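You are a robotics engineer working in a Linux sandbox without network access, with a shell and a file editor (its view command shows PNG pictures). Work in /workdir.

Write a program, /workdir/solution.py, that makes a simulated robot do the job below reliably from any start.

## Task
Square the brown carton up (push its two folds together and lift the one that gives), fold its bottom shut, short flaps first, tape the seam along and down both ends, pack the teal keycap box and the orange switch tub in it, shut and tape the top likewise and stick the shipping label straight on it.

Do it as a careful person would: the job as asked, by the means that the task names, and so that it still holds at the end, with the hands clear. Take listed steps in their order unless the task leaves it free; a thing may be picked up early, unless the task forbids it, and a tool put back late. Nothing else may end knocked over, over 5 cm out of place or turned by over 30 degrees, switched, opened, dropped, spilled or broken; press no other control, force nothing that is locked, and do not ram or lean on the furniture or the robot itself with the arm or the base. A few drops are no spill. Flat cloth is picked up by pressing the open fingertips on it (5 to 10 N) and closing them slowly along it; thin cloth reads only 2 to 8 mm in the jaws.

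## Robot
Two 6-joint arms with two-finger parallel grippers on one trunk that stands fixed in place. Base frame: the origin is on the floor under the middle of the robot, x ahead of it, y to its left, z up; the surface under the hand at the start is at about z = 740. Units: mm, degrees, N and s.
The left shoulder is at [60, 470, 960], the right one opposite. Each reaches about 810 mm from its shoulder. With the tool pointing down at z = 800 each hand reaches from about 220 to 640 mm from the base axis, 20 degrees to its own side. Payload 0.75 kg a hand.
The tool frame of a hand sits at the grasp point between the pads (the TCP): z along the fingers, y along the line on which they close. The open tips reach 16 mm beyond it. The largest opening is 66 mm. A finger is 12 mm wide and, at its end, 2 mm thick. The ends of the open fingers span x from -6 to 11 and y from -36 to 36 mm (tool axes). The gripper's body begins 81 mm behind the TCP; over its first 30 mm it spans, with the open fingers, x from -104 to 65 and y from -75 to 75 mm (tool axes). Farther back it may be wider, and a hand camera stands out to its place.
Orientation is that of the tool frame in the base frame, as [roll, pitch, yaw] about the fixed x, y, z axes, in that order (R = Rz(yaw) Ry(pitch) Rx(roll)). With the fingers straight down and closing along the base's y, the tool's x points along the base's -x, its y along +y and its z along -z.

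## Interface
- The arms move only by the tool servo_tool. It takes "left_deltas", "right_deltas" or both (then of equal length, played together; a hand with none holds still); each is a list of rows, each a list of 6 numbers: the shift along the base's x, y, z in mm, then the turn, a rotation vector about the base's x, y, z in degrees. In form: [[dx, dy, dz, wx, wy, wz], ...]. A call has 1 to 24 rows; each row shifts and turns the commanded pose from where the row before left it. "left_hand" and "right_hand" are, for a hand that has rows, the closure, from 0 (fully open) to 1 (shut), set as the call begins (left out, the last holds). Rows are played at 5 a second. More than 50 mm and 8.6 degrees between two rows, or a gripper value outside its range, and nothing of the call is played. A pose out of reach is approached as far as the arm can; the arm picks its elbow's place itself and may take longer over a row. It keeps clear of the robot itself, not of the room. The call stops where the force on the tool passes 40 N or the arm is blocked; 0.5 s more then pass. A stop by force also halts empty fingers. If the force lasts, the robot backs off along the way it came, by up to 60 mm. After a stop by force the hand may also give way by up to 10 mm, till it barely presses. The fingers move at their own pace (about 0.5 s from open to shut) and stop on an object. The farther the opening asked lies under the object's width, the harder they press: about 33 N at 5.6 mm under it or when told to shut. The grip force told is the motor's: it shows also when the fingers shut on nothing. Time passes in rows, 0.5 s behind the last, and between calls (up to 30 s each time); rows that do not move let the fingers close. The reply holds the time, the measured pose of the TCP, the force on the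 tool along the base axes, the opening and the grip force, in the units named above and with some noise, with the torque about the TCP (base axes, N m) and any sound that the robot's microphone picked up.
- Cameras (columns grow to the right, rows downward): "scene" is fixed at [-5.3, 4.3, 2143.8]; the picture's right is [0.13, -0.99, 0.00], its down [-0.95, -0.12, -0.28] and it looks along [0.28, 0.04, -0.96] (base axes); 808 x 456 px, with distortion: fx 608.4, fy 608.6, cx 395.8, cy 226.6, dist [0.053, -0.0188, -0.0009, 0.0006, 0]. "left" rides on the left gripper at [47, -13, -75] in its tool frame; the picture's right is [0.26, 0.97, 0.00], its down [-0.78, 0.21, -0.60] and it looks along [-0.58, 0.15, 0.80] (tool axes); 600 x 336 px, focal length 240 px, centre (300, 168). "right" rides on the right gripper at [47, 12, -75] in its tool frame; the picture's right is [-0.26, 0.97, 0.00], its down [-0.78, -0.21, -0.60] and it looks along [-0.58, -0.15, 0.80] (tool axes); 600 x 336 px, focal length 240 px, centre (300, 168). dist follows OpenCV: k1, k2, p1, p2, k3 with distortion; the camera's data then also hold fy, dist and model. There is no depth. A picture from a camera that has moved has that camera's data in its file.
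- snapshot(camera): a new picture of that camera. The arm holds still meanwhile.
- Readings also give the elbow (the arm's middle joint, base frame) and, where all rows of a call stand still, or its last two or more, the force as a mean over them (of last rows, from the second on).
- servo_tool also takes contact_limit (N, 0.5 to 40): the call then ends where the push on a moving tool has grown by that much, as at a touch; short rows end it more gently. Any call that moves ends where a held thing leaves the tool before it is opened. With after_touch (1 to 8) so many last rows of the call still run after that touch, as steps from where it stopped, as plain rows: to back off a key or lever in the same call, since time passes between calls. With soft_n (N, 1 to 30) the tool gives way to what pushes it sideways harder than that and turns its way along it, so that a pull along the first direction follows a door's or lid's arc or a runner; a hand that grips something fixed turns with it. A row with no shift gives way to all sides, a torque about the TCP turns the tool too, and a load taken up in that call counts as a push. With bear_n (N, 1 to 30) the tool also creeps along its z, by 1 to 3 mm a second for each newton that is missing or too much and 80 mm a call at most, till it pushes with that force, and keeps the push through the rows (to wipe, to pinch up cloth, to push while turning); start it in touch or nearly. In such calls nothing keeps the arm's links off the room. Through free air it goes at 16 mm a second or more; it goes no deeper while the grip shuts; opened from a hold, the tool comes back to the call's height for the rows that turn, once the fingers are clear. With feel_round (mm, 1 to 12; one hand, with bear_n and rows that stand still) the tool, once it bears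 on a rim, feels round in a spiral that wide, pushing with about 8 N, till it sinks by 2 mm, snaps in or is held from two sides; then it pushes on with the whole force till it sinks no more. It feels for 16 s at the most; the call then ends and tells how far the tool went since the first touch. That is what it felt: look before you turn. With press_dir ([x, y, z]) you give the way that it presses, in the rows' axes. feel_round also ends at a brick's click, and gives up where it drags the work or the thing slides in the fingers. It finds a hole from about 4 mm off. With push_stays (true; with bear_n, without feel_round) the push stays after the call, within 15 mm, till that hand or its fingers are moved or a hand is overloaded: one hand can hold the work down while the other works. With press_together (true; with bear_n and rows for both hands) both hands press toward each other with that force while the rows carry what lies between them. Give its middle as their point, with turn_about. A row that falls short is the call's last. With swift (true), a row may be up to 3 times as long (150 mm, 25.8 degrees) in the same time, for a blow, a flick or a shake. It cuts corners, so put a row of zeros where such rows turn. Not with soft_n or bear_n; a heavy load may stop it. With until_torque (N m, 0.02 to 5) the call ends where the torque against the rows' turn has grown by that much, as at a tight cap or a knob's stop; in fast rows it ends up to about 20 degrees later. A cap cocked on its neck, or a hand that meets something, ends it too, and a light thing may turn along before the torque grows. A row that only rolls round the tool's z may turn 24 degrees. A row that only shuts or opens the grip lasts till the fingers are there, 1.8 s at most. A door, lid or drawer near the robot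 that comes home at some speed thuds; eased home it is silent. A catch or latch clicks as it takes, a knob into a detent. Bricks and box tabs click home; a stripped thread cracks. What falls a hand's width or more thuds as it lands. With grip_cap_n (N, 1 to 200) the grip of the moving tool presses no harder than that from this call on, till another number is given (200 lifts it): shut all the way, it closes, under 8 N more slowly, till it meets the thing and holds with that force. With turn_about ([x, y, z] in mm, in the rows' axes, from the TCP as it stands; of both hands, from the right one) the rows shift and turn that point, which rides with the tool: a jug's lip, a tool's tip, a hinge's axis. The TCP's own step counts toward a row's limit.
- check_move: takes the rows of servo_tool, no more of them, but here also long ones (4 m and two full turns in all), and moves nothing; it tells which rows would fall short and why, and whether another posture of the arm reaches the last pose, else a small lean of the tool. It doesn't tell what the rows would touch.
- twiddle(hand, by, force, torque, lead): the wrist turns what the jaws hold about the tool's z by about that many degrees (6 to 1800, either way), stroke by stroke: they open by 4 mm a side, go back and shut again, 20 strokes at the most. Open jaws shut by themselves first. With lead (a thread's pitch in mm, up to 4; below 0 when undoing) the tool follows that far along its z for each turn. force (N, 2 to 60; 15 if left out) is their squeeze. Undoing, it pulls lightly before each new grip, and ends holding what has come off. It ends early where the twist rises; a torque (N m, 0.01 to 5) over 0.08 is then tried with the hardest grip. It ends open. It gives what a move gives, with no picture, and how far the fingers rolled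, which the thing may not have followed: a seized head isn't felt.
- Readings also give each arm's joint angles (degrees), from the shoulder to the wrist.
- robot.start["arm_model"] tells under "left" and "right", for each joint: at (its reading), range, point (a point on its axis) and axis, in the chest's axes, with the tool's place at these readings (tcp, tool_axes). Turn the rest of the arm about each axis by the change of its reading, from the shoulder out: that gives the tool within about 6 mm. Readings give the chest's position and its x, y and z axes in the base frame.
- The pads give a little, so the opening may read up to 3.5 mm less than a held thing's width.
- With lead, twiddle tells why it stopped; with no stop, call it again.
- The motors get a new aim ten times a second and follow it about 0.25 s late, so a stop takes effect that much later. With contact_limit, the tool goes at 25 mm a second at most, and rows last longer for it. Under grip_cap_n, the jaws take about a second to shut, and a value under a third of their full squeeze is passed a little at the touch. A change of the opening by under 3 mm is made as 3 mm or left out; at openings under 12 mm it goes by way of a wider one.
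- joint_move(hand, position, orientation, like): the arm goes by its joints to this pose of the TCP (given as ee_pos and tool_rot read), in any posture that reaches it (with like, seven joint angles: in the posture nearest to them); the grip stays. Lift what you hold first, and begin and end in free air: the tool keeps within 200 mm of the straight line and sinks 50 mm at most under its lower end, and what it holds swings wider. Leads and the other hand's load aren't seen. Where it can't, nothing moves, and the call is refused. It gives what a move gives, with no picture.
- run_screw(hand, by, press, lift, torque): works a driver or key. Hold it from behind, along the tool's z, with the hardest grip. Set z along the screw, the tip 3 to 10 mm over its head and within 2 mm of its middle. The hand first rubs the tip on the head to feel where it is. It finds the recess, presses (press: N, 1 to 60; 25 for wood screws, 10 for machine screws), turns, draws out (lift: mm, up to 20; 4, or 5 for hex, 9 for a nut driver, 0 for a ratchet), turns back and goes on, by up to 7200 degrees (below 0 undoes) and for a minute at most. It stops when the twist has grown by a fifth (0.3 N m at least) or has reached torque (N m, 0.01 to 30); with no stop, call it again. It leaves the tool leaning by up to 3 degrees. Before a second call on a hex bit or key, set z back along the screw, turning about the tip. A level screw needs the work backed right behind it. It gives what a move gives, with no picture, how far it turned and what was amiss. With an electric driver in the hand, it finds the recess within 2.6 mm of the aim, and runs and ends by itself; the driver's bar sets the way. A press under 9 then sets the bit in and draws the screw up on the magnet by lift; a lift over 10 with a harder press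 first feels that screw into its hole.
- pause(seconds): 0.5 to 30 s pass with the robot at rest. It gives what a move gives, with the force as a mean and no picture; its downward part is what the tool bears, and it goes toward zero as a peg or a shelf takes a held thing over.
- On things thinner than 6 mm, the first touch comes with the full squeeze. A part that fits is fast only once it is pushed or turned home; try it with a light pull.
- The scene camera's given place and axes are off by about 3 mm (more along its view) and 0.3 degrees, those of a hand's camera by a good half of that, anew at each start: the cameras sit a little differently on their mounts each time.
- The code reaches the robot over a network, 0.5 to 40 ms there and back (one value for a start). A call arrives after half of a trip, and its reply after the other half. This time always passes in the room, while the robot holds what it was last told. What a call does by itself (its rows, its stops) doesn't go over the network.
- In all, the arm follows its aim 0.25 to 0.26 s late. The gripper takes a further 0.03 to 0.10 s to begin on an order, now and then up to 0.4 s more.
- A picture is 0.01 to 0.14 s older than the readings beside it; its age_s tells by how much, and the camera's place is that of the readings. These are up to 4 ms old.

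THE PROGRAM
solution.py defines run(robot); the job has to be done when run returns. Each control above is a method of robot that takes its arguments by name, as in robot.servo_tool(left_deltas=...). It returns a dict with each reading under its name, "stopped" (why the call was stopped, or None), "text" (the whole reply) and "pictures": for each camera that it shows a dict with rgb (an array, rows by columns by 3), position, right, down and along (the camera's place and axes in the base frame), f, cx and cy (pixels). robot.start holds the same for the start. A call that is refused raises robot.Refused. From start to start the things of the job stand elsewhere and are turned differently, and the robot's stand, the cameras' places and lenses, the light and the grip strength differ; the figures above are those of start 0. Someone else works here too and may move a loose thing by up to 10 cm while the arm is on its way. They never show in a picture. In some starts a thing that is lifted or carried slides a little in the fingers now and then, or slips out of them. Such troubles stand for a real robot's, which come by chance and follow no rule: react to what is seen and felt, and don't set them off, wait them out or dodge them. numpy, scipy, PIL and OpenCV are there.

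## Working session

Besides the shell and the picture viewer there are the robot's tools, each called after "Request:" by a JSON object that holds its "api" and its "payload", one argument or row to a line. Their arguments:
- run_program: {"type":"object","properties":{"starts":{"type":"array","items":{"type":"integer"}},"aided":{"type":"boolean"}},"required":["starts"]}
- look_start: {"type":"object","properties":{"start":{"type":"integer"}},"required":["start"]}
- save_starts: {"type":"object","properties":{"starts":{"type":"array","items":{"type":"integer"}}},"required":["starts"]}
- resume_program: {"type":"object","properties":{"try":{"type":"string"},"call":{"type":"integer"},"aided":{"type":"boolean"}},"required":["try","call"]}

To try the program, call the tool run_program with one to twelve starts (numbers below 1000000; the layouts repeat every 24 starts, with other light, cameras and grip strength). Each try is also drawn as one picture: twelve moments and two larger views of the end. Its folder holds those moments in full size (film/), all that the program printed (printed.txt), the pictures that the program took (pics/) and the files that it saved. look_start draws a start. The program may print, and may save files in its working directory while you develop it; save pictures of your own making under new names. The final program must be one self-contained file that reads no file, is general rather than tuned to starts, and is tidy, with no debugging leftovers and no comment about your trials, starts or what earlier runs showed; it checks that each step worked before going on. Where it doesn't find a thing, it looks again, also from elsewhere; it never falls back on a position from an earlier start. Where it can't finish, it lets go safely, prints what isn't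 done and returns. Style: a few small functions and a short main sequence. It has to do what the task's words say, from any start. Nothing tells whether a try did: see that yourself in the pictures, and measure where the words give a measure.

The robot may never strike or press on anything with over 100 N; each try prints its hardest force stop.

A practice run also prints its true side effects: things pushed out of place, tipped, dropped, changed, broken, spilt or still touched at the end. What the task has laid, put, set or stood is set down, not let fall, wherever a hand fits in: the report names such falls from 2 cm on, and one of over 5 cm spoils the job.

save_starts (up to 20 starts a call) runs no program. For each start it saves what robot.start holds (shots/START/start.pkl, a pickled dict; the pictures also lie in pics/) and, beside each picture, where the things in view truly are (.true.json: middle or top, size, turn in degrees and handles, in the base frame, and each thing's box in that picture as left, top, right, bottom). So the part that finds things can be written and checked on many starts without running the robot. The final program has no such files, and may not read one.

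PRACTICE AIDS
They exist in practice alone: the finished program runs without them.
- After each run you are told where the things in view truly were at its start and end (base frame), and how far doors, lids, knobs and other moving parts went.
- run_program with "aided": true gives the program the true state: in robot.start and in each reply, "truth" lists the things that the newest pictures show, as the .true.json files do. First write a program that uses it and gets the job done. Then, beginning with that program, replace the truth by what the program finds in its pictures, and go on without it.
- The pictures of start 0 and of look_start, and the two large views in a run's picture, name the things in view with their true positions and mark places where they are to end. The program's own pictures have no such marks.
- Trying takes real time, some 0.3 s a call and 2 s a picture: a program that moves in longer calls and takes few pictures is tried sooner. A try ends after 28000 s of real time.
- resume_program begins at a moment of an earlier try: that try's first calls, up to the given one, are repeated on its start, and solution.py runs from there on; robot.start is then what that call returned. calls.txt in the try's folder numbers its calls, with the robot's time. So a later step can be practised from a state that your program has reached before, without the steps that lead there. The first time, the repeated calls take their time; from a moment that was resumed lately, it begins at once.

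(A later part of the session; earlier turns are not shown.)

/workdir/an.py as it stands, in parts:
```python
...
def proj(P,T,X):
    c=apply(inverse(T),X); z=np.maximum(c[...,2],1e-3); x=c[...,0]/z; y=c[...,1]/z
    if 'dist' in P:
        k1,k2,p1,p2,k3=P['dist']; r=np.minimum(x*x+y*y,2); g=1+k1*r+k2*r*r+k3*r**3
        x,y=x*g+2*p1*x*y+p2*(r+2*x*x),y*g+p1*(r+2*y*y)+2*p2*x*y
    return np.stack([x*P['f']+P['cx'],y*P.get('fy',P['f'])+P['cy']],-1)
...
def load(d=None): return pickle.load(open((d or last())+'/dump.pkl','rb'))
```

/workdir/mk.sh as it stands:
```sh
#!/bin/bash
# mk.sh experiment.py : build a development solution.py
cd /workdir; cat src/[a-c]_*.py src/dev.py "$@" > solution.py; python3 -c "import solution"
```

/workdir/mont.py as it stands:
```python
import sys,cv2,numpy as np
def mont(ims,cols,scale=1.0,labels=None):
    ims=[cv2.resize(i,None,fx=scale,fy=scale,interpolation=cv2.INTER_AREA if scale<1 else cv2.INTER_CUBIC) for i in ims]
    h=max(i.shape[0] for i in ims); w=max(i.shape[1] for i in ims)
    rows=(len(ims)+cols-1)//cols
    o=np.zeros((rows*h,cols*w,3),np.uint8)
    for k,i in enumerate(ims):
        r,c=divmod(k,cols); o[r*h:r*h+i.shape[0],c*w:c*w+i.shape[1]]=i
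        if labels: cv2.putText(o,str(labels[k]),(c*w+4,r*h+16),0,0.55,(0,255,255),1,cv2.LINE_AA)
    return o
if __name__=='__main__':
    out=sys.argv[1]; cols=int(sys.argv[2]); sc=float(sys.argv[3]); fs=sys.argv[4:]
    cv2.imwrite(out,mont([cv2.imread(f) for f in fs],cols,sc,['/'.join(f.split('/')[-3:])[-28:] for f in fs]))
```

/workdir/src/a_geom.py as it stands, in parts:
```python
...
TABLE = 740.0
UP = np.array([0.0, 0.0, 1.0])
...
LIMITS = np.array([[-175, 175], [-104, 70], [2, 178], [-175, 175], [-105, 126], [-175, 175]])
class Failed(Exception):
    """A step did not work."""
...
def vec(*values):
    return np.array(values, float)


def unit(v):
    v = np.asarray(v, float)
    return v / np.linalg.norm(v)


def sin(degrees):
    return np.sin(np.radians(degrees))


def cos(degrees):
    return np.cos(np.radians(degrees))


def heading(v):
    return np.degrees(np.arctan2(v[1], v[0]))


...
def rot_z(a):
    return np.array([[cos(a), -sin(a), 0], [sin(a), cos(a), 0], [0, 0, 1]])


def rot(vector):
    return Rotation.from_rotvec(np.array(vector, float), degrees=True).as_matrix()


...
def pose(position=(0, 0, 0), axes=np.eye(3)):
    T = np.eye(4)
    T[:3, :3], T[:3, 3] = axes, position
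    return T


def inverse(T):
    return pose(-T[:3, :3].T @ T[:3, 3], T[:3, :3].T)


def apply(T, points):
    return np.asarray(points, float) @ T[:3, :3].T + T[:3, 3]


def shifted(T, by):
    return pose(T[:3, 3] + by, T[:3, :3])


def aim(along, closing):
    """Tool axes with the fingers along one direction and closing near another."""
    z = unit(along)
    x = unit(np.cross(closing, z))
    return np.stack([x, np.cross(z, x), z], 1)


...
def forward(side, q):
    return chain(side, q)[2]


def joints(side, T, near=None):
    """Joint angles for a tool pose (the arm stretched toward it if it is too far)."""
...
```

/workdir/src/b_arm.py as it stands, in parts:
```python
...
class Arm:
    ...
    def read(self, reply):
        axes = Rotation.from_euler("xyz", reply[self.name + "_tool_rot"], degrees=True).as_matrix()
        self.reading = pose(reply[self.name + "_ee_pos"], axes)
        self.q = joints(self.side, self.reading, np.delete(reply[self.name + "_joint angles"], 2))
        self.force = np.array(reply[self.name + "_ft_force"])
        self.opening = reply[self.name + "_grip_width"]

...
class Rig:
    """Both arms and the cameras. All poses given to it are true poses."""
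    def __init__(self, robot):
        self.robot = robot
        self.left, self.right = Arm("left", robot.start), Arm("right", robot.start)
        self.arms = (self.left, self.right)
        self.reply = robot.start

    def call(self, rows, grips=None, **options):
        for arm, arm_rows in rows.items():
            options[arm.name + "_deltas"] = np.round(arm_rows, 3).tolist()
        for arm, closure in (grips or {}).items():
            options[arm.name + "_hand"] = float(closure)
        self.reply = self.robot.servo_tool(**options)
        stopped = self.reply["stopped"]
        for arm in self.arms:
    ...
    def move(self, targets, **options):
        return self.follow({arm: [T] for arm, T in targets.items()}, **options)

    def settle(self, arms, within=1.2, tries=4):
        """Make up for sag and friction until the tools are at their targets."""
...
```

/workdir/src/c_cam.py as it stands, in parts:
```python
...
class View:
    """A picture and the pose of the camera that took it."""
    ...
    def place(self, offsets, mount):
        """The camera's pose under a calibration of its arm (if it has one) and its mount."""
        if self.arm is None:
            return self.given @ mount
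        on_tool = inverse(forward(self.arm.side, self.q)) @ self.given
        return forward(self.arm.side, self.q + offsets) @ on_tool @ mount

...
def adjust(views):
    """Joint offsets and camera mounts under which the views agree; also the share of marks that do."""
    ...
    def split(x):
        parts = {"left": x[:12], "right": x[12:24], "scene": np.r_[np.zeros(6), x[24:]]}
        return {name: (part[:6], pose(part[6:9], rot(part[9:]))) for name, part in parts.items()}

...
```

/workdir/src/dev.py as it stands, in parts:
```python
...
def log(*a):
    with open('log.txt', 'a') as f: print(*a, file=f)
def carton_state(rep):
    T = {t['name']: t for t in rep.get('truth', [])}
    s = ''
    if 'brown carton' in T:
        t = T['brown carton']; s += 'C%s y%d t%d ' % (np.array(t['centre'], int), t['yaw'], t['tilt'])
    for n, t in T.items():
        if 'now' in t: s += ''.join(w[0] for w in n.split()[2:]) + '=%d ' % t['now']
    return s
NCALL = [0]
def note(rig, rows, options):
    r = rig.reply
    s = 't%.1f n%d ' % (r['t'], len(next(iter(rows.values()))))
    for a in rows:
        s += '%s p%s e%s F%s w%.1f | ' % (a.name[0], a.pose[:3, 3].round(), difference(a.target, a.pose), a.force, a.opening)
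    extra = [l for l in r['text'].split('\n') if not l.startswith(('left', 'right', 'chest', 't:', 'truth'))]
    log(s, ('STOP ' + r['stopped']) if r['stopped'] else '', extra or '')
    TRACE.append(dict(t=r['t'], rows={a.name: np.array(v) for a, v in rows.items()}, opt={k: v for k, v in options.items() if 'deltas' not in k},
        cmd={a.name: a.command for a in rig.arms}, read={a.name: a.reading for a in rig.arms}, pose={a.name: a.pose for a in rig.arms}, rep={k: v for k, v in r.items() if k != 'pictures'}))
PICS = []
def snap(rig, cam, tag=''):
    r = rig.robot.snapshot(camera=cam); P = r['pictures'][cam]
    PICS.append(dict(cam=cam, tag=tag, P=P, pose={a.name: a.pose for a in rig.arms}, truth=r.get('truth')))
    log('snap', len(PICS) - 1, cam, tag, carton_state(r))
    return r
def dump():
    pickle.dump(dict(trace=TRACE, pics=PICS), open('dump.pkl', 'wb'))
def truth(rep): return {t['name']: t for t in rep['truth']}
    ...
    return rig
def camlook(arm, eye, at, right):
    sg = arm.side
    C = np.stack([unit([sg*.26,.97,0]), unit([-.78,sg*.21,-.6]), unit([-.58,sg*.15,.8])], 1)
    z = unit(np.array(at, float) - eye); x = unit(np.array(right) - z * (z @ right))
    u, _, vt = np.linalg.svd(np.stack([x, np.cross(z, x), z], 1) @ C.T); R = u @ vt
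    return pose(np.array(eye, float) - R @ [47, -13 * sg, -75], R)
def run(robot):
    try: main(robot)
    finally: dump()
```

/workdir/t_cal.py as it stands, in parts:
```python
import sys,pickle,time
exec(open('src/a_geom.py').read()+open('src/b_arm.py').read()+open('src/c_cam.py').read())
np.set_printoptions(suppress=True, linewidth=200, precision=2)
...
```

```bash
cd /workdir; python3 - <<'E'
from an import *
# pick calibration postures (joint angles) by greedy optimal design
marks=np.array([[560,-100,815],[600,-40,815],[340,-150,772],[400,-100,772],[420,-40,802],[700,200,800],[720,100,830],[420,200,752],[480,510,795]],float)
def cam(side):
    C=np.stack([unit([side*.26,.97,0]),unit([-.78,side*.21,-.6]),unit([-.58,side*.15,.8])],1); u,_,vt=np.linalg.svd(C); return pose([47,-13*side,-75],u@vt)
def pix(side,x,q,M):
    c=apply(inverse(forward(side,q+x[:6])@cam(side)@pose(x[6:9],rot(x[9:12]))),M); return c[:,:2]/c[:,2:]*240,c[:,2]
rng=np.random.default_rng(0)
for side in (1,-1):
    cand=[]
    while len(cand)<1500:
        p=vec(rng.uniform(290,500),rng.uniform(-60,400) if side==1 else rng.uniform(-330,100),rng.uniform(915,1030))
        T=pose(p,aim([rng.uniform(-.5,.6),-side*rng.uniform(-.3,1.2),-1],rot_z(rng.uniform(-100,100)-side*30)@[0,1,0]))
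        q=joints(side,T).round()
        if (q<LIMITS[:,0]+15).any() or (q>LIMITS[:,1]-15).any() or q[4]<28 or abs(q[3])>70 or q[2]<32: continue
        if apply(T,[-104,0,-95])[0]>560: continue
        uv,z=pix(side,np.zeros(12),q,marks)
        vis=(z>50)&(z<520)&(abs(uv[:,0])<280)&(abs(uv[:,1])<155)&((uv[:,1]<-85)|(abs(uv[:,0])<70+0.35*(uv[:,1]+60)))
        if vis[:5].sum()<4: continue
        J=np.zeros((2*vis.sum(),12+3*len(marks)))
        for k in range(12): J[:,k]=(pix(side,np.eye(12)[k]*.01,q,marks)[0]-uv)[vis].ravel()/.01
        for k in range(3*len(marks)):
            M=marks.copy(); M.flat[k]+=.01; J[:,12+k]=(pix(side,np.zeros(12),q,M)[0]-uv)[vis].ravel()/.01
        cand.append((q,J.T@J))
    H=np.diag(1/np.r_[.5,.5,.7,1.5,1.5,2.5,1.3,1.3,1,.17,.17,.17,[15]*27]**2); W=np.r_[8,8,6,3,4,2,1,1,1,1,1,1,[0]*27]**2
    sel=[]
    for n in range(9):
        k=min((i for i in range(len(cand)) if all(np.abs(cand[i][0]-s).max()>22 for s in sel)),key=lambda i:(np.diag(np.linalg.inv(H+cand[i][1]))*W).sum()); H=H+cand[k][1]; sel.append(cand[k][0])
    sel.sort(key=lambda q:q[5]+q[3]*.5)
    print([tuple(int(a) for a in q) for q in sel]); print(np.sqrt(np.diag(np.linalg.inv(H)))[:12].round(2).tolist()); print([forward(side,q)[:3,3].round().tolist() for q in sel])
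E
```

```text
[(13, -18, 130, 55, 62, -121), (-3, 10, 121, 64, 57, -99), (33, 46, 42, 0, 106, -60), (50, 45, 50, 6, 57, -43), (36, 6, 121, 54, 29, -42), (10, 11, 100, 48, 77, -34), (70, 13, 91, -29, 58, 25), (65, 46, 42, -10, 84, 46), (44, 50, 45, 44, 69, 69)]
[0.33, 0.2, 0.11, 0.04, 0.08, 0.21, 0.59, 0.64, 0.57, 0.09, 0.12, 0.15]
[[311.0, 264.0, 1022.0], [438.0, 339.0, 921.0], [487.0, 193.0, 942.0], [462.0, -37.0, 928.0], [366.0, 151.0, 921.0], [420.0, 260.0, 998.0], [303.0, 44.0, 997.0], [338.0, -45.0, 941.0], [421.0, -58.0, 941.0]]
[(7, -22, 146, 60, 45, -129), (20, 38, 68, 36, 87, -111), (66, 5, 97, -23, 67, -53), (41, 37, 58, -11, 86, -52), (6, 1, 116, 43, 70, -16), (59, 10, 109, -22, 31, 52), (40, 36, 47, 23, 92, 36), (10, 8, 99, 53, 66, 37), (39, 17, 106, 69, 28, 54)]
[0.31, 0.22, 0.11, 0.04, 0.07, 0.21, 0.51, 0.57, 0.64, 0.09, 0.12, 0.15]
[[312.0, -316.0, 955.0], [476.0, -194.0, 919.0], [297.0, -115.0, 1009.0], [480.0, -155.0, 941.0], [375.0, -308.0, 969.0], [339.0, -81.0, 933.0], [422.0, -65.0, 1021.0], [461.0, -251.0, 1032.0], [414.0, -71.0, 942.0]]
```

```bash
cd /workdir; cat >> src/c_cam.py <<'E'


CALIBRATION_POSTURES = {
    "left": [(13, -18, 130, 55, 62, -121), (-3, 10, 121, 64, 57, -99), (33, 46, 42, 0, 106, -60),
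             (50, 45, 50, 6, 57, -43), (36, 6, 121, 54, 29, -42), (10, 11, 100, 48, 77, -34),
             (70, 13, 91, -29, 58, 25), (65, 46, 42, -10, 84, 46), (44, 50, 45, 44, 69, 69)],
    "right": [(7, -22, 146, 60, 45, -129), (20, 38, 68, 36, 87, -111), (66, 5, 97, -23, 67, -53),
              (41, 37, 58, -11, 86, -52), (6, 1, 116, 43, 70, -16), (59, 10, 109, -22, 31, 52),
              (40, 36, 47, 23, 92, 36), (10, 8, 99, 53, 66, 37), (39, 17, 106, 69, 28, 54)]}
PARKED = {"left": vec(5, -25, 118, 0, 80, 0), "right": vec(-25, -25, 125, 0, 75, 0)}


def look(rig, arm=None):
    """A new view from an arm's camera, or from the scene camera."""
    name = arm.name if arm else "scene"
    view = View(rig.robot.snapshot(camera=name)["pictures"][name], arm, arm.q if arm else None)
    view.pose = view.place(arm.offsets, arm.mount) if arm else view.place(None, rig.scene_mount)
    keep(rig, view)  # DEV
    return view


def park(rig, *arms):
    rig.move({arm: forward(arm.side, PARKED[arm.name]) for arm in arms or rig.arms}, by_joints=True, step=45, turn=8)


def calibrate(rig):
    """Find out how far the joints read wrong, from pictures of the table. Returns the pictures."""
    park(rig)
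    views = [look(rig)]
    for arm in rig.arms:
        for q in CALIBRATION_POSTURES[arm.name]:
            rig.move({arm: forward(arm.side, q)}, by_joints=True, step=45, turn=8)
            rig.wait(0.5)
            views.append(look(rig, arm))
        park(rig, arm)
    found, agreeing = adjust(views)
    if agreeing < 0.4:
        raise Failed("the arms could not be calibrated")
    rig.scene_mount = found["scene"][1]
    for arm in rig.arms:
        arm.offsets, arm.mount = found[arm.name]
        arm.target = arm.pose
    for view in views:
        view.pose = view.place(*found[view.arm.name if view.arm else "scene"])
    return views
E
python3 - <<'E'
s=open('src/b_arm.py').read()
s=s.replace("""        self.reply = robot.start
""","""        self.reply = robot.start
        self.scene_mount = np.eye(4)

    def wait(self, seconds):
        self.reply = self.robot.pause(seconds=seconds)
        for arm in self.arms:
            arm.read(self.reply)
        note(self, {}, {})  # DEV
""")
open('src/b_arm.py','w').write(s)
s=open('src/dev.py').read()
s=s.replace("s = 't%.1f n%d ' % (r['t'], len(next(iter(rows.values()))))","s = '#%d t%.1f n%d ' % (NCALL[0], r['t'], len(next(iter(rows.values()), [])))")
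s=s.replace("else '', extra or '')","else '', extra or '', carton_state(r))")
a=s.index('def snap('); b=s.index('def dump')
s=s[:a]+'''def keep(rig, view):
    PICS.append(dict(cam=view.arm.name if view.arm else 'scene', rgb=view.rgb, pose=view.pose, focal=view.focal, centre=view.centre, dist=view.dist,
        tools={a.name: a.pose for a in rig.arms}, opening={a.name: a.opening for a in rig.arms}, truth=rig.robot.truth, call=NCALL[0], view=view))
    log('#%d snap' % NCALL[0], len(PICS) - 1, PICS[-1]['cam'], carton_state({'truth': rig.robot.truth or []}))
class Counting:
    def __init__(s, robot): s._r = robot; s.start = robot.start; s.Refused = robot.Refused; s.truth = robot.start.get('truth'); s.known = {}
    def __getattr__(s, name):
        f = getattr(s._r, name)
        def g(**kw):
            NCALL[0] += 1; r = f(**kw); s.truth = r.get('truth', s.truth)
            s.known.update({t['name']: t for t in r.get('truth', [])})
            return r
        return g
'''+s[b:]
s=s.replace("    pickle.dump(dict(trace","    for p in PICS: p['pose'] = p.pop('view').pose\n    pickle.dump(dict(trace")
a=s.index('CAL = '); b=s.index('def camlook')
s=s[:a]+'''START = int(os.getcwd().split('start')[-1]) if 'start' in os.getcwd() else -1
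def devrig(robot):
    rig = Rig(robot); f = '/workdir/cal/%d.pkl' % START
    if not os.path.exists(f):
        calibrate(rig); pickle.dump(([(a.offsets, a.mount) for a in rig.arms], rig.scene_mount), open('cal.pkl', 'wb'))
    else:
        c, rig.scene_mount = pickle.load(open(f, 'rb'))
        for a, v in zip(rig.arms, c): a.offsets, a.mount = v; a.target = a.pose
    log('cal', [(a.offsets.round(2).tolist(), a.mount[:3, 3]) for a in rig.arms])
    return rig
'''+s[b:]
s=s.replace("try: main(robot)","try: main(Counting(robot))")
open('src/dev.py','w').write(s)
E
mkdir -p cal; cat > post.sh <<'E'
#!/bin/bash
# collect calibrations of the latest runs
cd /workdir; for f in runs/*/cal.pkl; do s=${f%/cal.pkl}; s=${s##*start}; [ -f cal/$s.pkl ] || cp $f cal/$s.pkl; done
E
chmod +x post.sh
cat > ex/sq1.py <<'E'
def tipat(p,R,tip=(2.5,0,16)): return pose(np.array(p,float)-R@tip,R)
def main(robot):
    rig=devrig(robot); L,R=rig.arms
    park(rig); look(rig)
    t=robot.known['brown carton']; u=rot_z(t['yaw'])[:,0]; v=np.cross(UP,u); c=vec(*t['centre'][:2],TABLE)
    RL=aim(u*sin(50)-UP*cos(50),v); 
    if RL[2,0]>0: RL=RL@rot_z(180)
    RR=aim(-u*sin(45)-UP*cos(45),u)
    if RR[0,0]>0: RR=RR@rot_z(180)
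    lf=c-105*u; cr=c+105*u
    l=lambda d,z: tipat(lf-d*u+z*UP,RL,(11,0,16))
    r=lambda rad,th,z=0: tipat(cr+rad*(cos(th)*u+sin(th)*UP)+z*UP,RR)
    log(joints(1,l(30,2)),joints(-1,r(170,0)),joints(-1,r(125,95)))
    rig.move({L:l(35,90),R:r(170,0,90)},by_joints=True,grips={R:1})
    rig.move({L:l(35,12),R:r(170,0,12)}); rig.settle(rig.arms)
    rig.move({L:l(30,1.5),R:r(165,0,2.5)}); rig.settle(rig.arms); look(rig,L); look(rig,R)
    rig.move({L:l(8,1.5)},step=10); rig.settle([L]); 
    rig.move({R:r(143,0,2.5)},step=5); look(rig,R); look(rig)
    for th,rad in [(5,141),(10,139),(20,134),(30,128),(45,125),(60,125),(75,125),(85,125),(92,125)]:
        rig.move({R:r(rad,th,2.5)},step=10)
        if th in(10,45,92): look(rig); look(rig,R)
    rig.move({R:shifted(R.target,40*u)},step=10); rig.wait(1); rig.wait(5); look(rig)
E
./mk.sh ex/sq1.py
```

```text
(no output)
```

Request:
{"api": "run_program", "payload": {
  "starts": [9],
  "aided": true
}}

```text
start 9: the program ran to its end; ended at 119 s after 90 calls; force stops 3, the hardest at 47 N; side effects: parcel gun is still touched; picture: runs/007_start9/film.png
truly, at the start (base frame, mm): teal keycap box middle [364.0, -174.0, 756.0], turned 49.0 degrees; brown carton inside top [472.0, 248.0, 818.0], turned -95.0 degrees; orange switch tub middle [513.0, -202.0, 771.0], turned -179.0 degrees; shipping label middle [604.0, -105.0, 815.0], turned -90.0 degrees; brown carton right bottom flap middle [417.0, 72.0, 744.0], turned to -0.0 degrees (shut 90.0, open 0.0); brown carton back bottom flap middle [415.0, 103.0, 751.0], turned to 0.0 degrees (shut 90.0, open 0.0); brown carton front bottom flap middle [428.0, 252.0, 742.0], turned to 0.0 degrees (shut 90.0, open 0.0); brown carton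 left bottom flap middle [434.0, 282.0, 748.0], turned to 0.0 degrees (shut 90.0, open 0.0); brown carton back wall middle [499.0, 96.0, 751.0], turned to 178.0 degrees (shut 90.0, open 0.0); label feeder middle [637.0, -105.0, 777.0], turned -90.0 degrees; brown carton left wall middle [514.0, 275.0, 748.0], turned to 2.0 degrees (shut 90.0, open 0.0); brown carton back top flap middle [583.0, 89.0, 751.0], turned to 0.0 degrees (shut 90.0, open 0.0); brown carton front top flap middle [595.0, 238.0, 742.0], turned to 0.0 degrees (shut 90.0, open 0.0); brown carton left top flap middle [593.0, 269.0, 748.0], turned to 0.0 degrees (shut 90.0, open 0.0)
truly, at the end (base frame, mm): teal keycap box middle [364.0, -174.0, 756.0], turned 49.0 degrees; brown carton inside top [472.0, 254.0, 818.0], turned -95.0 degrees; orange switch tub middle [513.0, -202.0, 771.0], turned -179.0 degrees; shipping label middle [604.0, -105.0, 815.0], turned -90.0 degrees; blue tape gun middle [500.0, 488.0, 769.0], turned 11.0 degrees; brown carton left wall middle [514.0, 281.0, 748.0], turned to 2.0 degrees (shut 90.0, open 0.0); brown carton back wall middle [500.0, 101.0, 751.0], turned to 178.0 degrees (shut 90.0, open 0.0); brown carton left top flap middle [594.0, 274.0, 748.0], turned to 0.0 degrees (shut 90.0, open 0.0); brown carton back bottom flap middle [416.0, 108.0, 751.0], turned to 0.0 degrees (shut 90.0, open 0.0); brown carton back top flap middle [583.0, 95.0, 751.0], turned to 0.0 degrees (shut 90.0, open 0.0); brown carton left bottom flap middle [435.0, 287.0, 748.0], turned to 0.0 degrees (shut 90.0, open 0.0); brown carton front top flap middle [595.0, 244.0, 742.0], turned to 0.0 degrees (shut 90.0, open 0.0); brown carton front bottom flap middle [428.0, 258.0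, 742.0], turned to 0.0 degrees (shut 90.0, open 0.0); label feeder middle [637.0, -105.0, 777.0], turned -90.0 degrees; carton leaflet middle [875.0, 195.0, 873.0], turned -90.0 degrees
truly, parts that move: brown carton right bottom flap turns from 90 (shut) to 0 (open) degrees: -0 at the start, -0 to -0 on the way, -0 at the end; brown carton back bottom flap turns from 90 (shut) to 0 (open) degrees: 0 at the start, 0 to 0 on the way, 0 at the end; brown carton front bottom flap turns from 90 (shut) to 0 (open) degrees: 0 at the start, 0 to 0 on the way, 0 at the end; brown carton left bottom flap turns from 90 (shut) to 0 (open) degrees: 0 at the start, 0 to 0 on the way, 0 at the end; brown carton back wall turns from 90 (shut) to 0 (open) degrees: 178 at the start, 178 to 178 on the way, 178 at the end; brown carton left wall turns from 90 (shut) to 0 (open) degrees: 2 at the start, 2 to 2 on the way, 2 at the end; brown carton back top flap turns from 90 (shut) to 0 (open) degrees: 0 at the start, 0 to 0 on the way, 0 at the end; brown carton front top flap turns from 90 (shut) to 0 (open) degrees: 0 at the start, 0 to 0 on the way, 0 at the end
```

```bash
cd /workdir; ./post.sh; cat > sh.py <<'E'
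# sh.py first last [cols scale] : montage of pictures of the latest run
from an import *
import os
D=load(os.environ.get('RUN')); a=sys.argv[1:]
idx=eval('list(range(len(D["pics"])))[%s]'%a[0]) if ':' in a[0] else eval('[%s]'%a[0])
cols=int(a[1]) if len(a)>1 else 3; sc=float(a[2]) if len(a)>2 else 0.9
o=[]
for i in idx:
    p=D['pics'][i]; im=p['rgb'][...,::-1]
    if p['cam']=='scene':
        P=dict(f=p['focal'][0],cx=p['centre'][0],cy=p['centre'][1]); c=proj(P,p['pose'],vec(400,130,860)); k=P['f']/np.linalg.norm(p['pose'][:3,3]-[400,130,860])*float(os.environ.get('Z',1.5))
        im=cv2.warpAffine(im,np.array([[k,0,c[0]-300*k],[0,k,c[1]-168*k]]),(600,336),flags=cv2.INTER_CUBIC|cv2.WARP_INVERSE_MAP)
    o.append((255*(im/255.)**.75).astype(np.uint8))
cv2.imwrite('v/a.png',mont(o,cols,sc,['%d %s #%d'%(i,D['pics'][i]['cam'],D['pics'][i]['call']) for i in idx]))
E
cat > lg.sh <<'E'
#!/bin/bash
d=${RUN:-$(ls -d /workdir/runs/* | tail -1)}; cat $d/log.txt | sed -e 's/\. / /g; s/\.\]/]/g; s/  */ /g; s/\[ /[/g' -e 's/ [a-z]*f=-\?0\b//g'
E
chmod +x lg.sh; ./lg.sh | tail -n +58 | cut -c1-260; python3 sh.py 19:
```

```text
#58 t72.5 n13 r p[280 -567 1013] e[2.3 4.2 6.7 1.3 -0.6 0.3] F[5.6 -1.4 2.7] w65.9 | lw=2 
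cal [([-2.3, 0.02, -0.79, 6.62, 1.66, 2.23], array([1.5, -0.9, -1.1])), ([0.22, 0.19, 0.1, -1.03, -0.65, 5.19], array([0.6, 2 , 1.9]))]
#59 t88.0 n2 l p[312 448 1050] e[1.6 -0.4 6.7 -1.1 0.1 0.4] F[3.1 -0.4 3.5] w65.9 | r p[277 -568 1010] e[-0.8 2.9 4.4 1 -0 -0.1] F[1 0.9 -1.7] w65.9 | lw=2 
#60 snap 19 scene lw=2 
[-8 51 84.4 52.4 70.3 -133.4] [34.8 54.2 76.2 65.7 36.6 -11 ] [47.4 73.6 11.4 29.8 60.3 45.5]
#61 t93.4 n24 l p[517 387 848] e[-7.1 -2.2 -0.4 -0.5 2.5 -1.2] F[-7.4 -1.1 2.1] w65.9 | r p[483 -45 840] e[-5.3 -4.3 -1.6 -0.1 0.6 -0.5] F[-6.8 -5 1.9] w0.0 | rw=2 lw=2 bw=178 
#62 t94.5 n3 l p[527 387 799] e[3.7 -2.2 28.5 -0.9 0.4 -0.3] F[-14.3 -1.3 31.9] w65.9 | r p[482 -45 763] e[-6.5 -4.8 -0.6 -0 0.7 -0.6] F[-7.3 -4.5 4.1] w0.0 | rw=2 lw=2 bw=178 
#63 t95.4 n1 l p[532 387 801] e[0 0 0 0 0 0] F[2.6 -0.3 -0.9] w65.9 | r p[487 -42 760] e[0 0 0 0 0 0] F[8 5.2 -4.1] w0.0 | STOP stopped in row 1 (left hand): the force on the tool passed its limit at 40 N (the readings are from after the stop); the commanded p
#64 t96.4 n2 l p[539 388 798] e[15.4 2.9 38.2 -0.5 -2.8 1 ] F[-0.2 1.8 38.5] w65.9 | r p[488 -40 760] e[-1 -4.3 6 0.2 -0.1 -0.5] F[-7.7 -6.1 3.4] w0.0 | ['stops so far: 1, the hardest at 40 N'] rw=2 lw=2 bw=178 
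#65 t97.3 n1 l p[538 387 800] e[0 0 0 0 0 0] F[-4.3 -0.7 4.6] w65.9 | r p[491 -37 759] e[0 0 0 0 0 0] F[9.5 6.1 -1 ] w0.0 | STOP stopped in row 1 (left hand): the force on the tool passed its limit at 47 N (the readings are from after the stop); the commanded 
#66 snap 20 left rw=2 lw=2 bw=178 
#67 snap 21 right rw=2 lw=2 bw=178 
#68 t99.4 n5 l p[544 387 799] e[0 0 0 0 0 0] F[-4.7 -0.2 3.8] w65.9 | STOP stopped in row 5 (left hand): the force on the tool passed its limit at 44 N (the readings are from after the stop); the commanded pose is now the measured one ['stops so far: 3, the ha
#69 t100.9 n5 r p[497 -20 759] e[6.5 -6.6 5.7 0.1 -0.7 -0.7] F[-9 -7.8 6.6] w0.0 | ['stops so far: 3, the hardest at 47 N'] rw=2 bw=178 lw=2 
#70 snap 22 right rw=2 bw=178 lw=2 
#71 snap 23 scene rw=2 bw=178 lw=2 
#72 t101.9 n2 r p[497 -21 759] e[5.5 -9.6 -6.8 -0.5 -0.1 -0.8] F[0.1 -2.3 -0.4] w0.0 | ['stops so far: 3, the hardest at 47 N'] rw=2 bw=178 lw=2 
#73 t102.9 n2 r p[490 -17 761] e[-1.2 -9.2 -16.6 -1.1 1.2 -0.5] F[0 -0.3 -4.5] w0.0 | ['stops so far: 3, the hardest at 47 N'] rw=2 bw=178 lw=2 
#74 snap 24 scene rw=2 bw=178 lw=2 
#75 snap 25 right rw=2 bw=178 lw=2 
#76 t104.1 n3 r p[490 -3 781] e[-2.5 -6.6 -18.4 -1.2 1.3 -0.5] F[-0.5 -1.1 -3.6] w0.0 | ['stops so far: 3, the hardest at 47 N'] rw=2 bw=178 lw=2 
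#77 t105.2 n3 r p[493 12 802] e[-0.6 -6.1 -15.9 -0.9 0.9 -0.4] F[-3.2 -1.9 -2.4] w0.0 | ['stops so far: 3, the hardest at 47 N'] rw=2 bw=178 lw=2 
#78 t106.6 n4 r p[500 37 842] e[4.2 -3.4 -0.4 -0.2 0.1 -0.4] F[-10.9 -9.3 2 ] w0.0 | ['stops so far: 3, the hardest at 47 N'] rw=2 bw=178 lw=2 
#79 snap 26 scene rw=2 bw=178 lw=2 
#80 snap 27 right bw=178 lw=2 
#81 t108.0 n4 r p[501 64 860] e[3.3 -3.1 -1.6 -0.2 0.1 -0.5] F[-11.7 -11.2 1.4] w0.0 | ['stops so far: 3, the hardest at 47 N'] bw=178 lw=2 
#82 t109.3 n4 r p[503 92 871] e[2.4 -4.2 -3.2 -0.4 -0 -0.3] F[-6.5 -6.3 1.7] w0.0 | ['stops so far: 3, the hardest at 47 N'] bw=178 lw=2 
#83 t110.3 n2 r p[492 103 873] e[-10.2 -15.5 -5 -0.5 -0.1 -0.1] F[-2.5 -3.5 1.6] w0.0 | ['stops so far: 3, the hardest at 47 N'] lw=2 bw=178 
#84 t111.1 n1 r p[485 109 870] e[-18.5 -24.1 -8.7 -0.6 -0.1 -0.1] F[0.7 0.2 0 ] w0.0 | ['stops so far: 3, the hardest at 47 N'] bw=178 lw=2 
#85 snap 28 scene bw=178 lw=2 
#86 snap 29 right bw=178 lw=2 
#87 t112.3 n3 r p[501 94 875] e[0.7 0.4 -3.6 -0.7 0.1 -0.4] F[-4.5 -1.8 1.9] w0.0 | ['stops so far: 3, the hardest at 47 N'] lw=2 bw=178 
#88 t113.9 n0 ['stops so far: 3, the hardest at 47 N'] lw=2 bw=178 
#89 t119.4 n0 ['stops so far: 3, the hardest at 47 N'] lw=2 bw=178 
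#90 snap 30 scene lw=2 bw=178 
```

View /workdir/v/a.png

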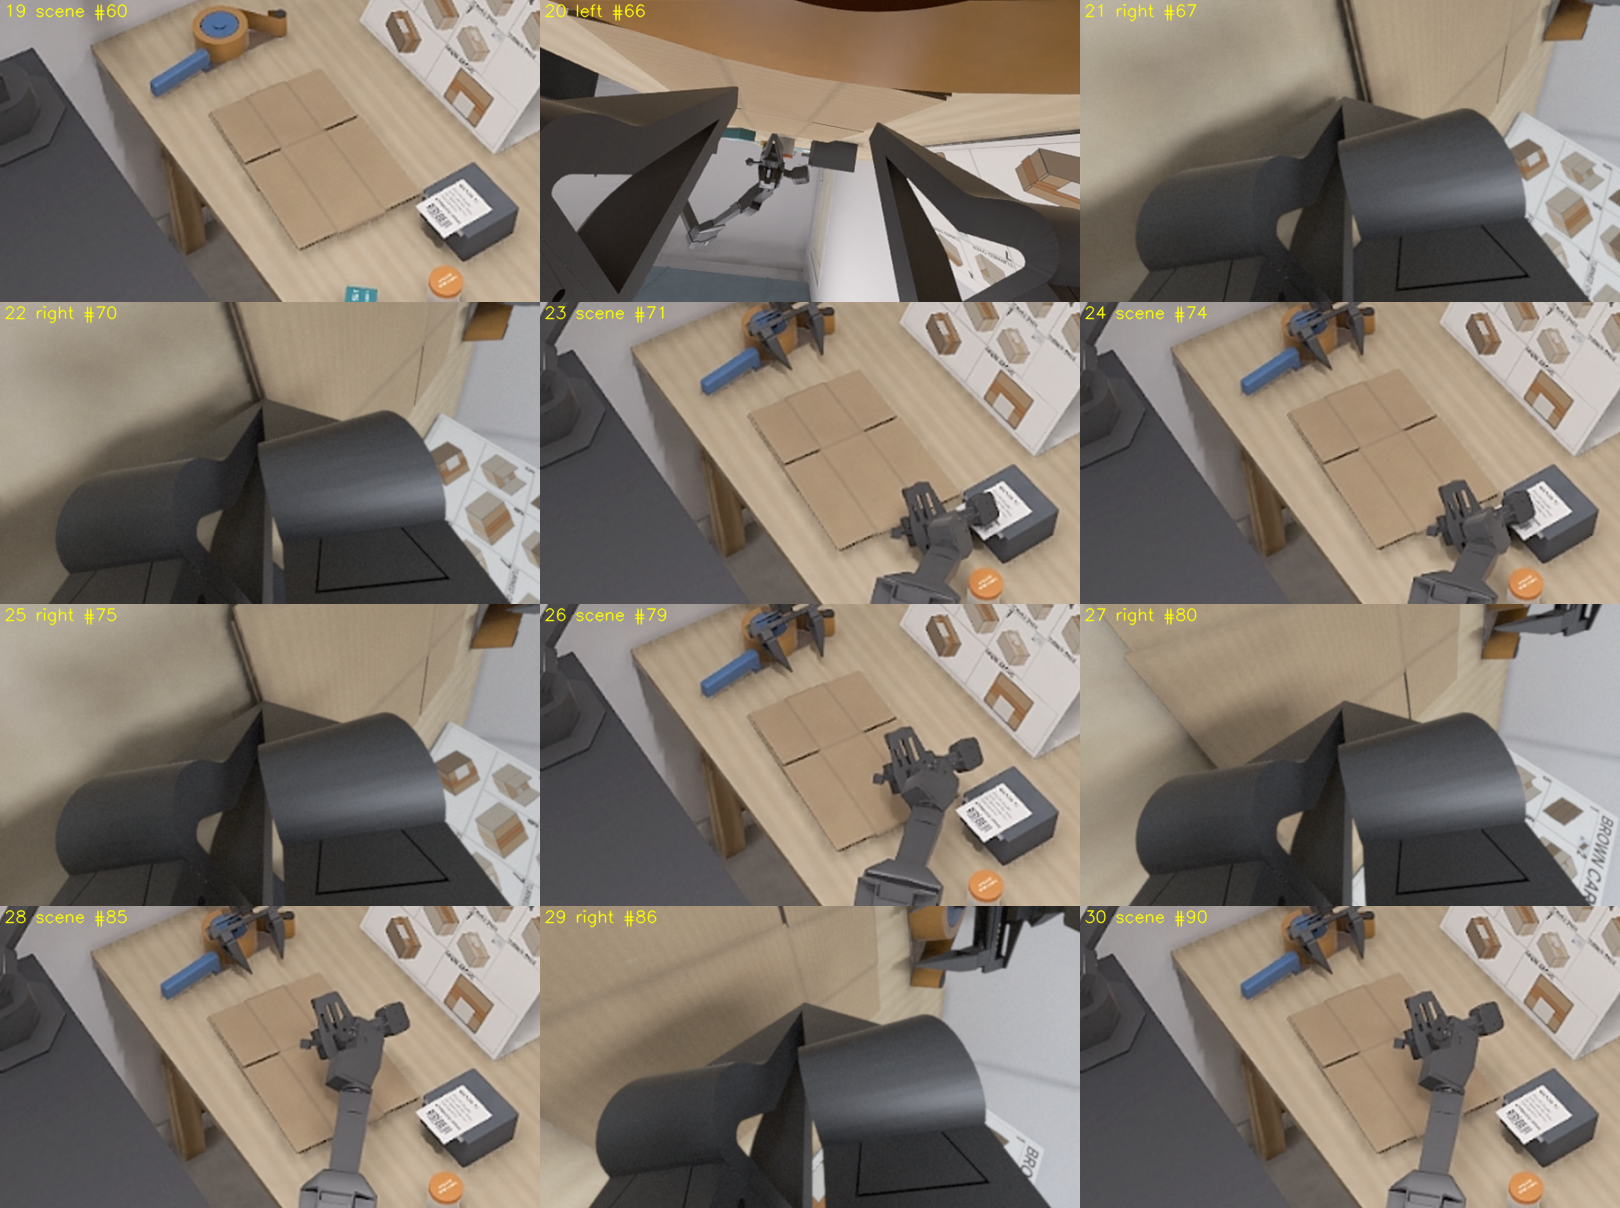

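```bash
cd /workdir; sed -i 's/^ARM_SPREAD = .*/ARM_SPREAD = vec(1, .5, .7, 3, 2, 3, 1.3, 1.3, 1.0, .17, .17, .17)/' src/c_cam.py
python3 - <<'E'
s=open('src/dev.py').read()
s=s.replace("'t:', 'truth'))]","'t:', 'truth', 'stops so far', 'stopped in row'))]").replace("('STOP ' + r['stopped'])","('STOP ' + r['stopped'][:90])")
s=s.replace("def run(robot):","""def tipat(p,R,tip=(2.5,0,16)): return pose(np.array(p,float)-R@tip,R)
def chk(arm,*Ts):
    for T in Ts:
        q=joints(arm.side,T)
        if (q<LIMITS[:,0]+6).any() or (q>LIMITS[:,1]-5).any() or q[2]<20: log('REACH',arm.name,q,T[:3,3])
def cframe(robot):
    t=robot.known['brown carton']; u=rot_z(t['yaw'])[:,0]; return vec(*t['centre'][:2],TABLE),u,np.cross(UP,u)
def run(robot):""")
s=s.replace("    s = '#%d t","    for a in rows: chk(a, a.command)\n    s = '#%d t")
open('src/dev.py','w').write(s)
E
cat > ex/sq1.py <<'E'
def drag(rig,robot,goal,yaw):
    L,R=rig.arms
    c,u,v=cframe(robot); F=pose(c,rot_z(heading(u))); G=pose(goal,rot_z(yaw))
    H=tipat([75,0,12],aim(-UP,[-1,0,0]))
    rig.move({L:shifted(F@H,60*UP)},by_joints=True); rig.move({L:shifted(F@H,8*UP)}); rig.settle([L])
    rig.move({L:shifted(F@H,-9*UP)},step=6)
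    rig.move({L:shifted(G@H,-9*UP)},step=15,turn=4); rig.move({L:shifted(G@H,80*UP)})
def main(robot):
    rig=devrig(robot); L,R=rig.arms
    park(rig); look(rig)
    drag(rig,robot,vec(410,180,TABLE),-90); park(rig); look(rig)
    c,u,v=cframe(robot)
    RL=aim(u*sin(30)-UP*cos(30),v); 
    if RL[2,0]<0: RL=RL@rot_z(180)
    def RR(t):
        M=aim(-u*sin(t)-UP*cos(t)+v*.15,u)
        return M@rot_z(180) if M[0,0]>0 else M
    lf=c-105*u; cr=c+105*u
    l=lambda d,z: tipat(lf-d*u+z*UP,RL,(-6,0,16))
    r=lambda rad,th,z=0: tipat(cr+rad*(cos(th)*u+sin(th)*UP)+z*UP,RR(45+th/9))
    log(joints(1,l(30,2)),joints(-1,r(170,0)),joints(-1,r(125,95)))
    rig.move({L:l(25,90),R:r(170,0,90)},by_joints=True,grips={R:1})
    rig.move({L:l(25,12),R:r(170,0,12)}); rig.settle(rig.arms)
    rig.move({L:l(20,1.5),R:r(165,0,2.5)}); rig.settle(rig.arms); look(rig,L); look(rig,R)
    rig.move({L:l(11,1.5)},step=10); rig.settle([L]); 
    rig.move({R:r(138,0,2.5)},step=5); look(rig,R); look(rig)
    for th,rad in [(5,136),(10,134),(20,130),(30,128),(45,125),(60,125),(75,125),(85,125),(95,125)]:
        rig.move({R:r(rad,th,2.5)},step=10)
        if th in(10,45,95): look(rig); look(rig,R)
    rig.move({R:shifted(R.target,40*u)},step=10); rig.wait(1); rig.wait(5); look(rig)
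E
./mk.sh ex/sq1.py
```

```text
(no output)
```

Request:
{"api": "run_program", "payload": {
  "starts": [9],
  "aided": true
}}

```text
start 9: the program crashed; ended at 4 s after 2 calls; force stops 0; side effects: none; picture: runs/008_start9/film.png
truly, at the start (base frame, mm): teal keycap box middle [364.0, -174.0, 756.0], turned 49.0 degrees; brown carton inside top [472.0, 248.0, 818.0], turned -95.0 degrees; orange switch tub middle [513.0, -202.0, 771.0], turned -179.0 degrees; shipping label middle [604.0, -105.0, 815.0], turned -90.0 degrees; brown carton right bottom flap middle [417.0, 72.0, 744.0], turned to -0.0 degrees (shut 90.0, open 0.0); brown carton back bottom flap middle [415.0, 103.0, 751.0], turned to 0.0 degrees (shut 90.0, open 0.0); brown carton front bottom flap middle [428.0, 252.0, 742.0], turned to 0.0 degrees (shut 90.0, open 0.0); brown carton left bottom flap middle [434.0, 282.0, 748.0], turned to 0.0 degrees (shut 90.0, open 0.0); brown carton back wall middle [499.0, 96.0, 751.0], turned to 178.0 degrees (shut 90.0, open 0.0); label feeder middle [637.0, -105.0, 777.0], turned -90.0 degrees; brown carton left wall middle [514.0, 275.0, 748.0], turned to 2.0 degrees (shut 90.0, open 0.0); brown carton back top flap middle [583.0, 89.0, 751.0], turned to 0.0 degrees (shut 90.0, open 0.0); brown carton front top flap middle [595.0, 238.0, 742.0], turned to 0.0 degrees (shut 90.0, open 0.0); brown carton left top flap middle [593.0, 269.0, 748.0], turned to 0.0 degrees (shut 90.0, open 0.0)
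truly, at the end (base frame, mm): teal keycap box middle [364.0, -174.0, 756.0], turned 49.0 degrees; brown carton inside top [472.0, 248.0, 818.0], turned -95.0 degrees; orange switch tub middle [513.0, -202.0, 771.0], turned -179.0 degrees; shipping label middle [604.0, -105.0, 815.0], turned -90.0 degrees; sticker roll middle [416.0, -500.0, 752.0], turned 90.0 degrees; blue tape gun middle [480.0, 489.0, 769.0], turned 10.0 degrees; brown carton left bottom flap middle [434.0, 282.0, 748.0], turned to 0.0 degrees (shut 90.0, open 0.0); brown carton front bottom flap middle [428.0, 252.0, 742.0], turned to 0.0 degrees (shut 90.0, open 0.0); brown carton left wall middle [514.0, 275.0, 748.0], turned to 2.0 degrees (shut 90.0, open 0.0); brown carton left top flap middle [593.0, 269.0, 748.0], turned to 0.0 degrees (shut 90.0, open 0.0)
truly, parts that move: brown carton right bottom flap turns from 90 (shut) to 0 (open) degrees: -0 at the start, -0 to -0 on the way, -0 at the end; brown carton back bottom flap turns from 90 (shut) to 0 (open) degrees: 0 at the start, 0 to 0 on the way, 0 at the end; brown carton front bottom flap turns from 90 (shut) to 0 (open) degrees: 0 at the start, 0 to 0 on the way, 0 at the end; brown carton left bottom flap turns from 90 (shut) to 0 (open) degrees: 0 at the start, 0 to 0 on the way, 0 at the end; brown carton back wall turns from 90 (shut) to 0 (open) degrees: 178 at the start, 178 to 178 on the way, 178 at the end; brown carton left wall turns from 90 (shut) to 0 (open) degrees: 2 at the start, 2 to 2 on the way, 2 at the end; brown carton back top flap turns from 90 (shut) to 0 (open) degrees: 0 at the start, 0 to 0 on the way, 0 at the end; brown carton front top flap turns from 90 (shut) to 0 (open) degrees: 0 at the start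, 0 to 0 on the way, 0 at the end
Traceback (most recent call last):
  File "solution.py", line 516, in run
    try: main(Counting(robot))
         ~~~~^^^^^^^^^^^^^^^^^
  File "solution.py", line 528, in main
    drag(rig,robot,vec(410,180,TABLE),-90); park(rig); look(rig)
    ~~~~^^^^^^^^^^^^^^^^^^^^^^^^^^^^^^^^^^
  File "solution.py", line 520, in drag
    c,u,v=cframe(robot); F=pose(c,rot_z(heading(u))); G=pose(goal,rot_z(yaw))
          ~~~~~~^^^^^^^
  File "solution.py", line 514, in cframe
    t=robot.known['brown carton']; u=rot_z(t['yaw'])[:,0]; return vec(*t['centre'][:2],TABLE),u,np.cross(UP,u)
      ~~~~~~~~~~~^^^^^^^^^^^^^^^^
KeyError: 'brown carton'
```

```bash
cd /workdir; ./lg.sh | cut -c1-220; python3 sh.py 1:
```

```text
cal [([-2.3, 0.02, -0.79, 6.62, 1.66, 2.23], array([1.5, -0.9, -1.1])), ([0.22, 0.19, 0.1, -1.03, -0.65, 5.19], array([0.6, 2 , 1.9]))]
#1 t3.6 n15 l p[311 446 1048] e[0.4 -1.8 5.3 -0.9 0.3 -0.3] F[4.5 -1.7 3.5] w65.9 | r p[280 -570 1014] e[2.3 1 8.2 1.1 -0.5 0 ] F[5 -1.6 1.9] w65.9 | lw=2 
#2 snap 0 scene lw=2 Traceback (most recent call last):
  File "/workdir/sh.py", line 14, in <module>
    cv2.imwrite('v/a.png',mont(o,cols,sc,['%d %s #%d'%(i,D['pics'][i]['cam'],D['pics'][i]['call']) for i in idx]))
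                          ~~~~^^^^^^^^^^^^^^^^^^^^^^^^^^^^^^^^^^^^^^^^^^^^^^^^^^^^^^^^^^^^^^^^^^^^^^^^^^^^^^^^^^^
  File "/workdir/mont.py", line 4, in mont
    h=max(i.shape[0] for i in ims); w=max(i.shape[1] for i in ims)
ValueError: max() iterable argument is empty
```

View /workdir/v/a.png

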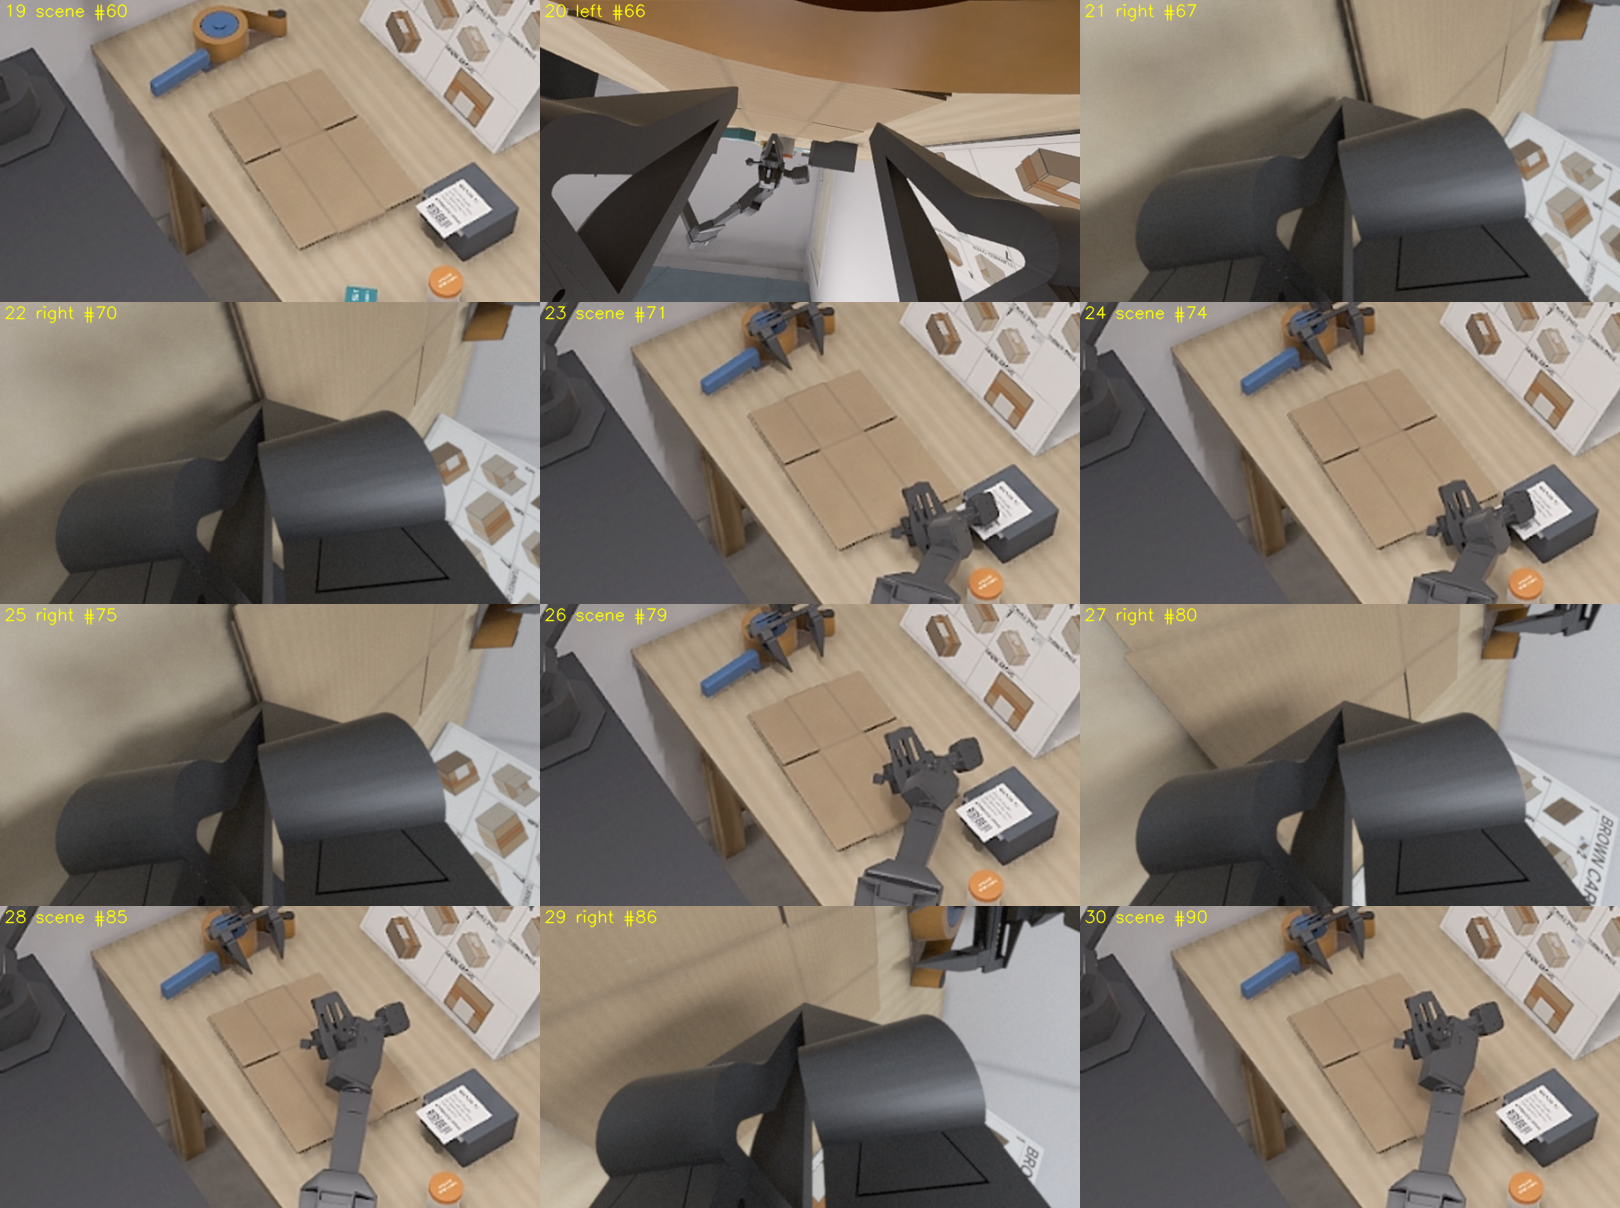

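```bash
cd /workdir; python3 - <<'E'
s=open('src/dev.py').read()
s=s.replace("""t=robot.known['brown carton']; u=rot_z(t['yaw'])[:,0]; return vec(*t['centre'][:2],TABLE),u,np.cross(UP,u)""",
"""t=robot.known['brown carton inside']; u=rot_z(t['yaw'])[:,0]; v=np.cross(UP,u); return vec(*t['top'][:2],TABLE)+40*v,u,v""")
s=s.replace("    for n, t in T.items():\n","    if 'brown carton inside' in T: t = T['brown carton inside']; s += 'I%s y%d ' % (np.array(t['top'], int), t['yaw'])\n    for n, t in T.items():\n")
open('src/dev.py','w').write(s)
E
sed -i 's/^import os/import os\nif os.path.exists("v\/a.png"): os.remove("v\/a.png")/' sh.py; ./mk.sh ex/sq1.py
```

```text
(no output)
```

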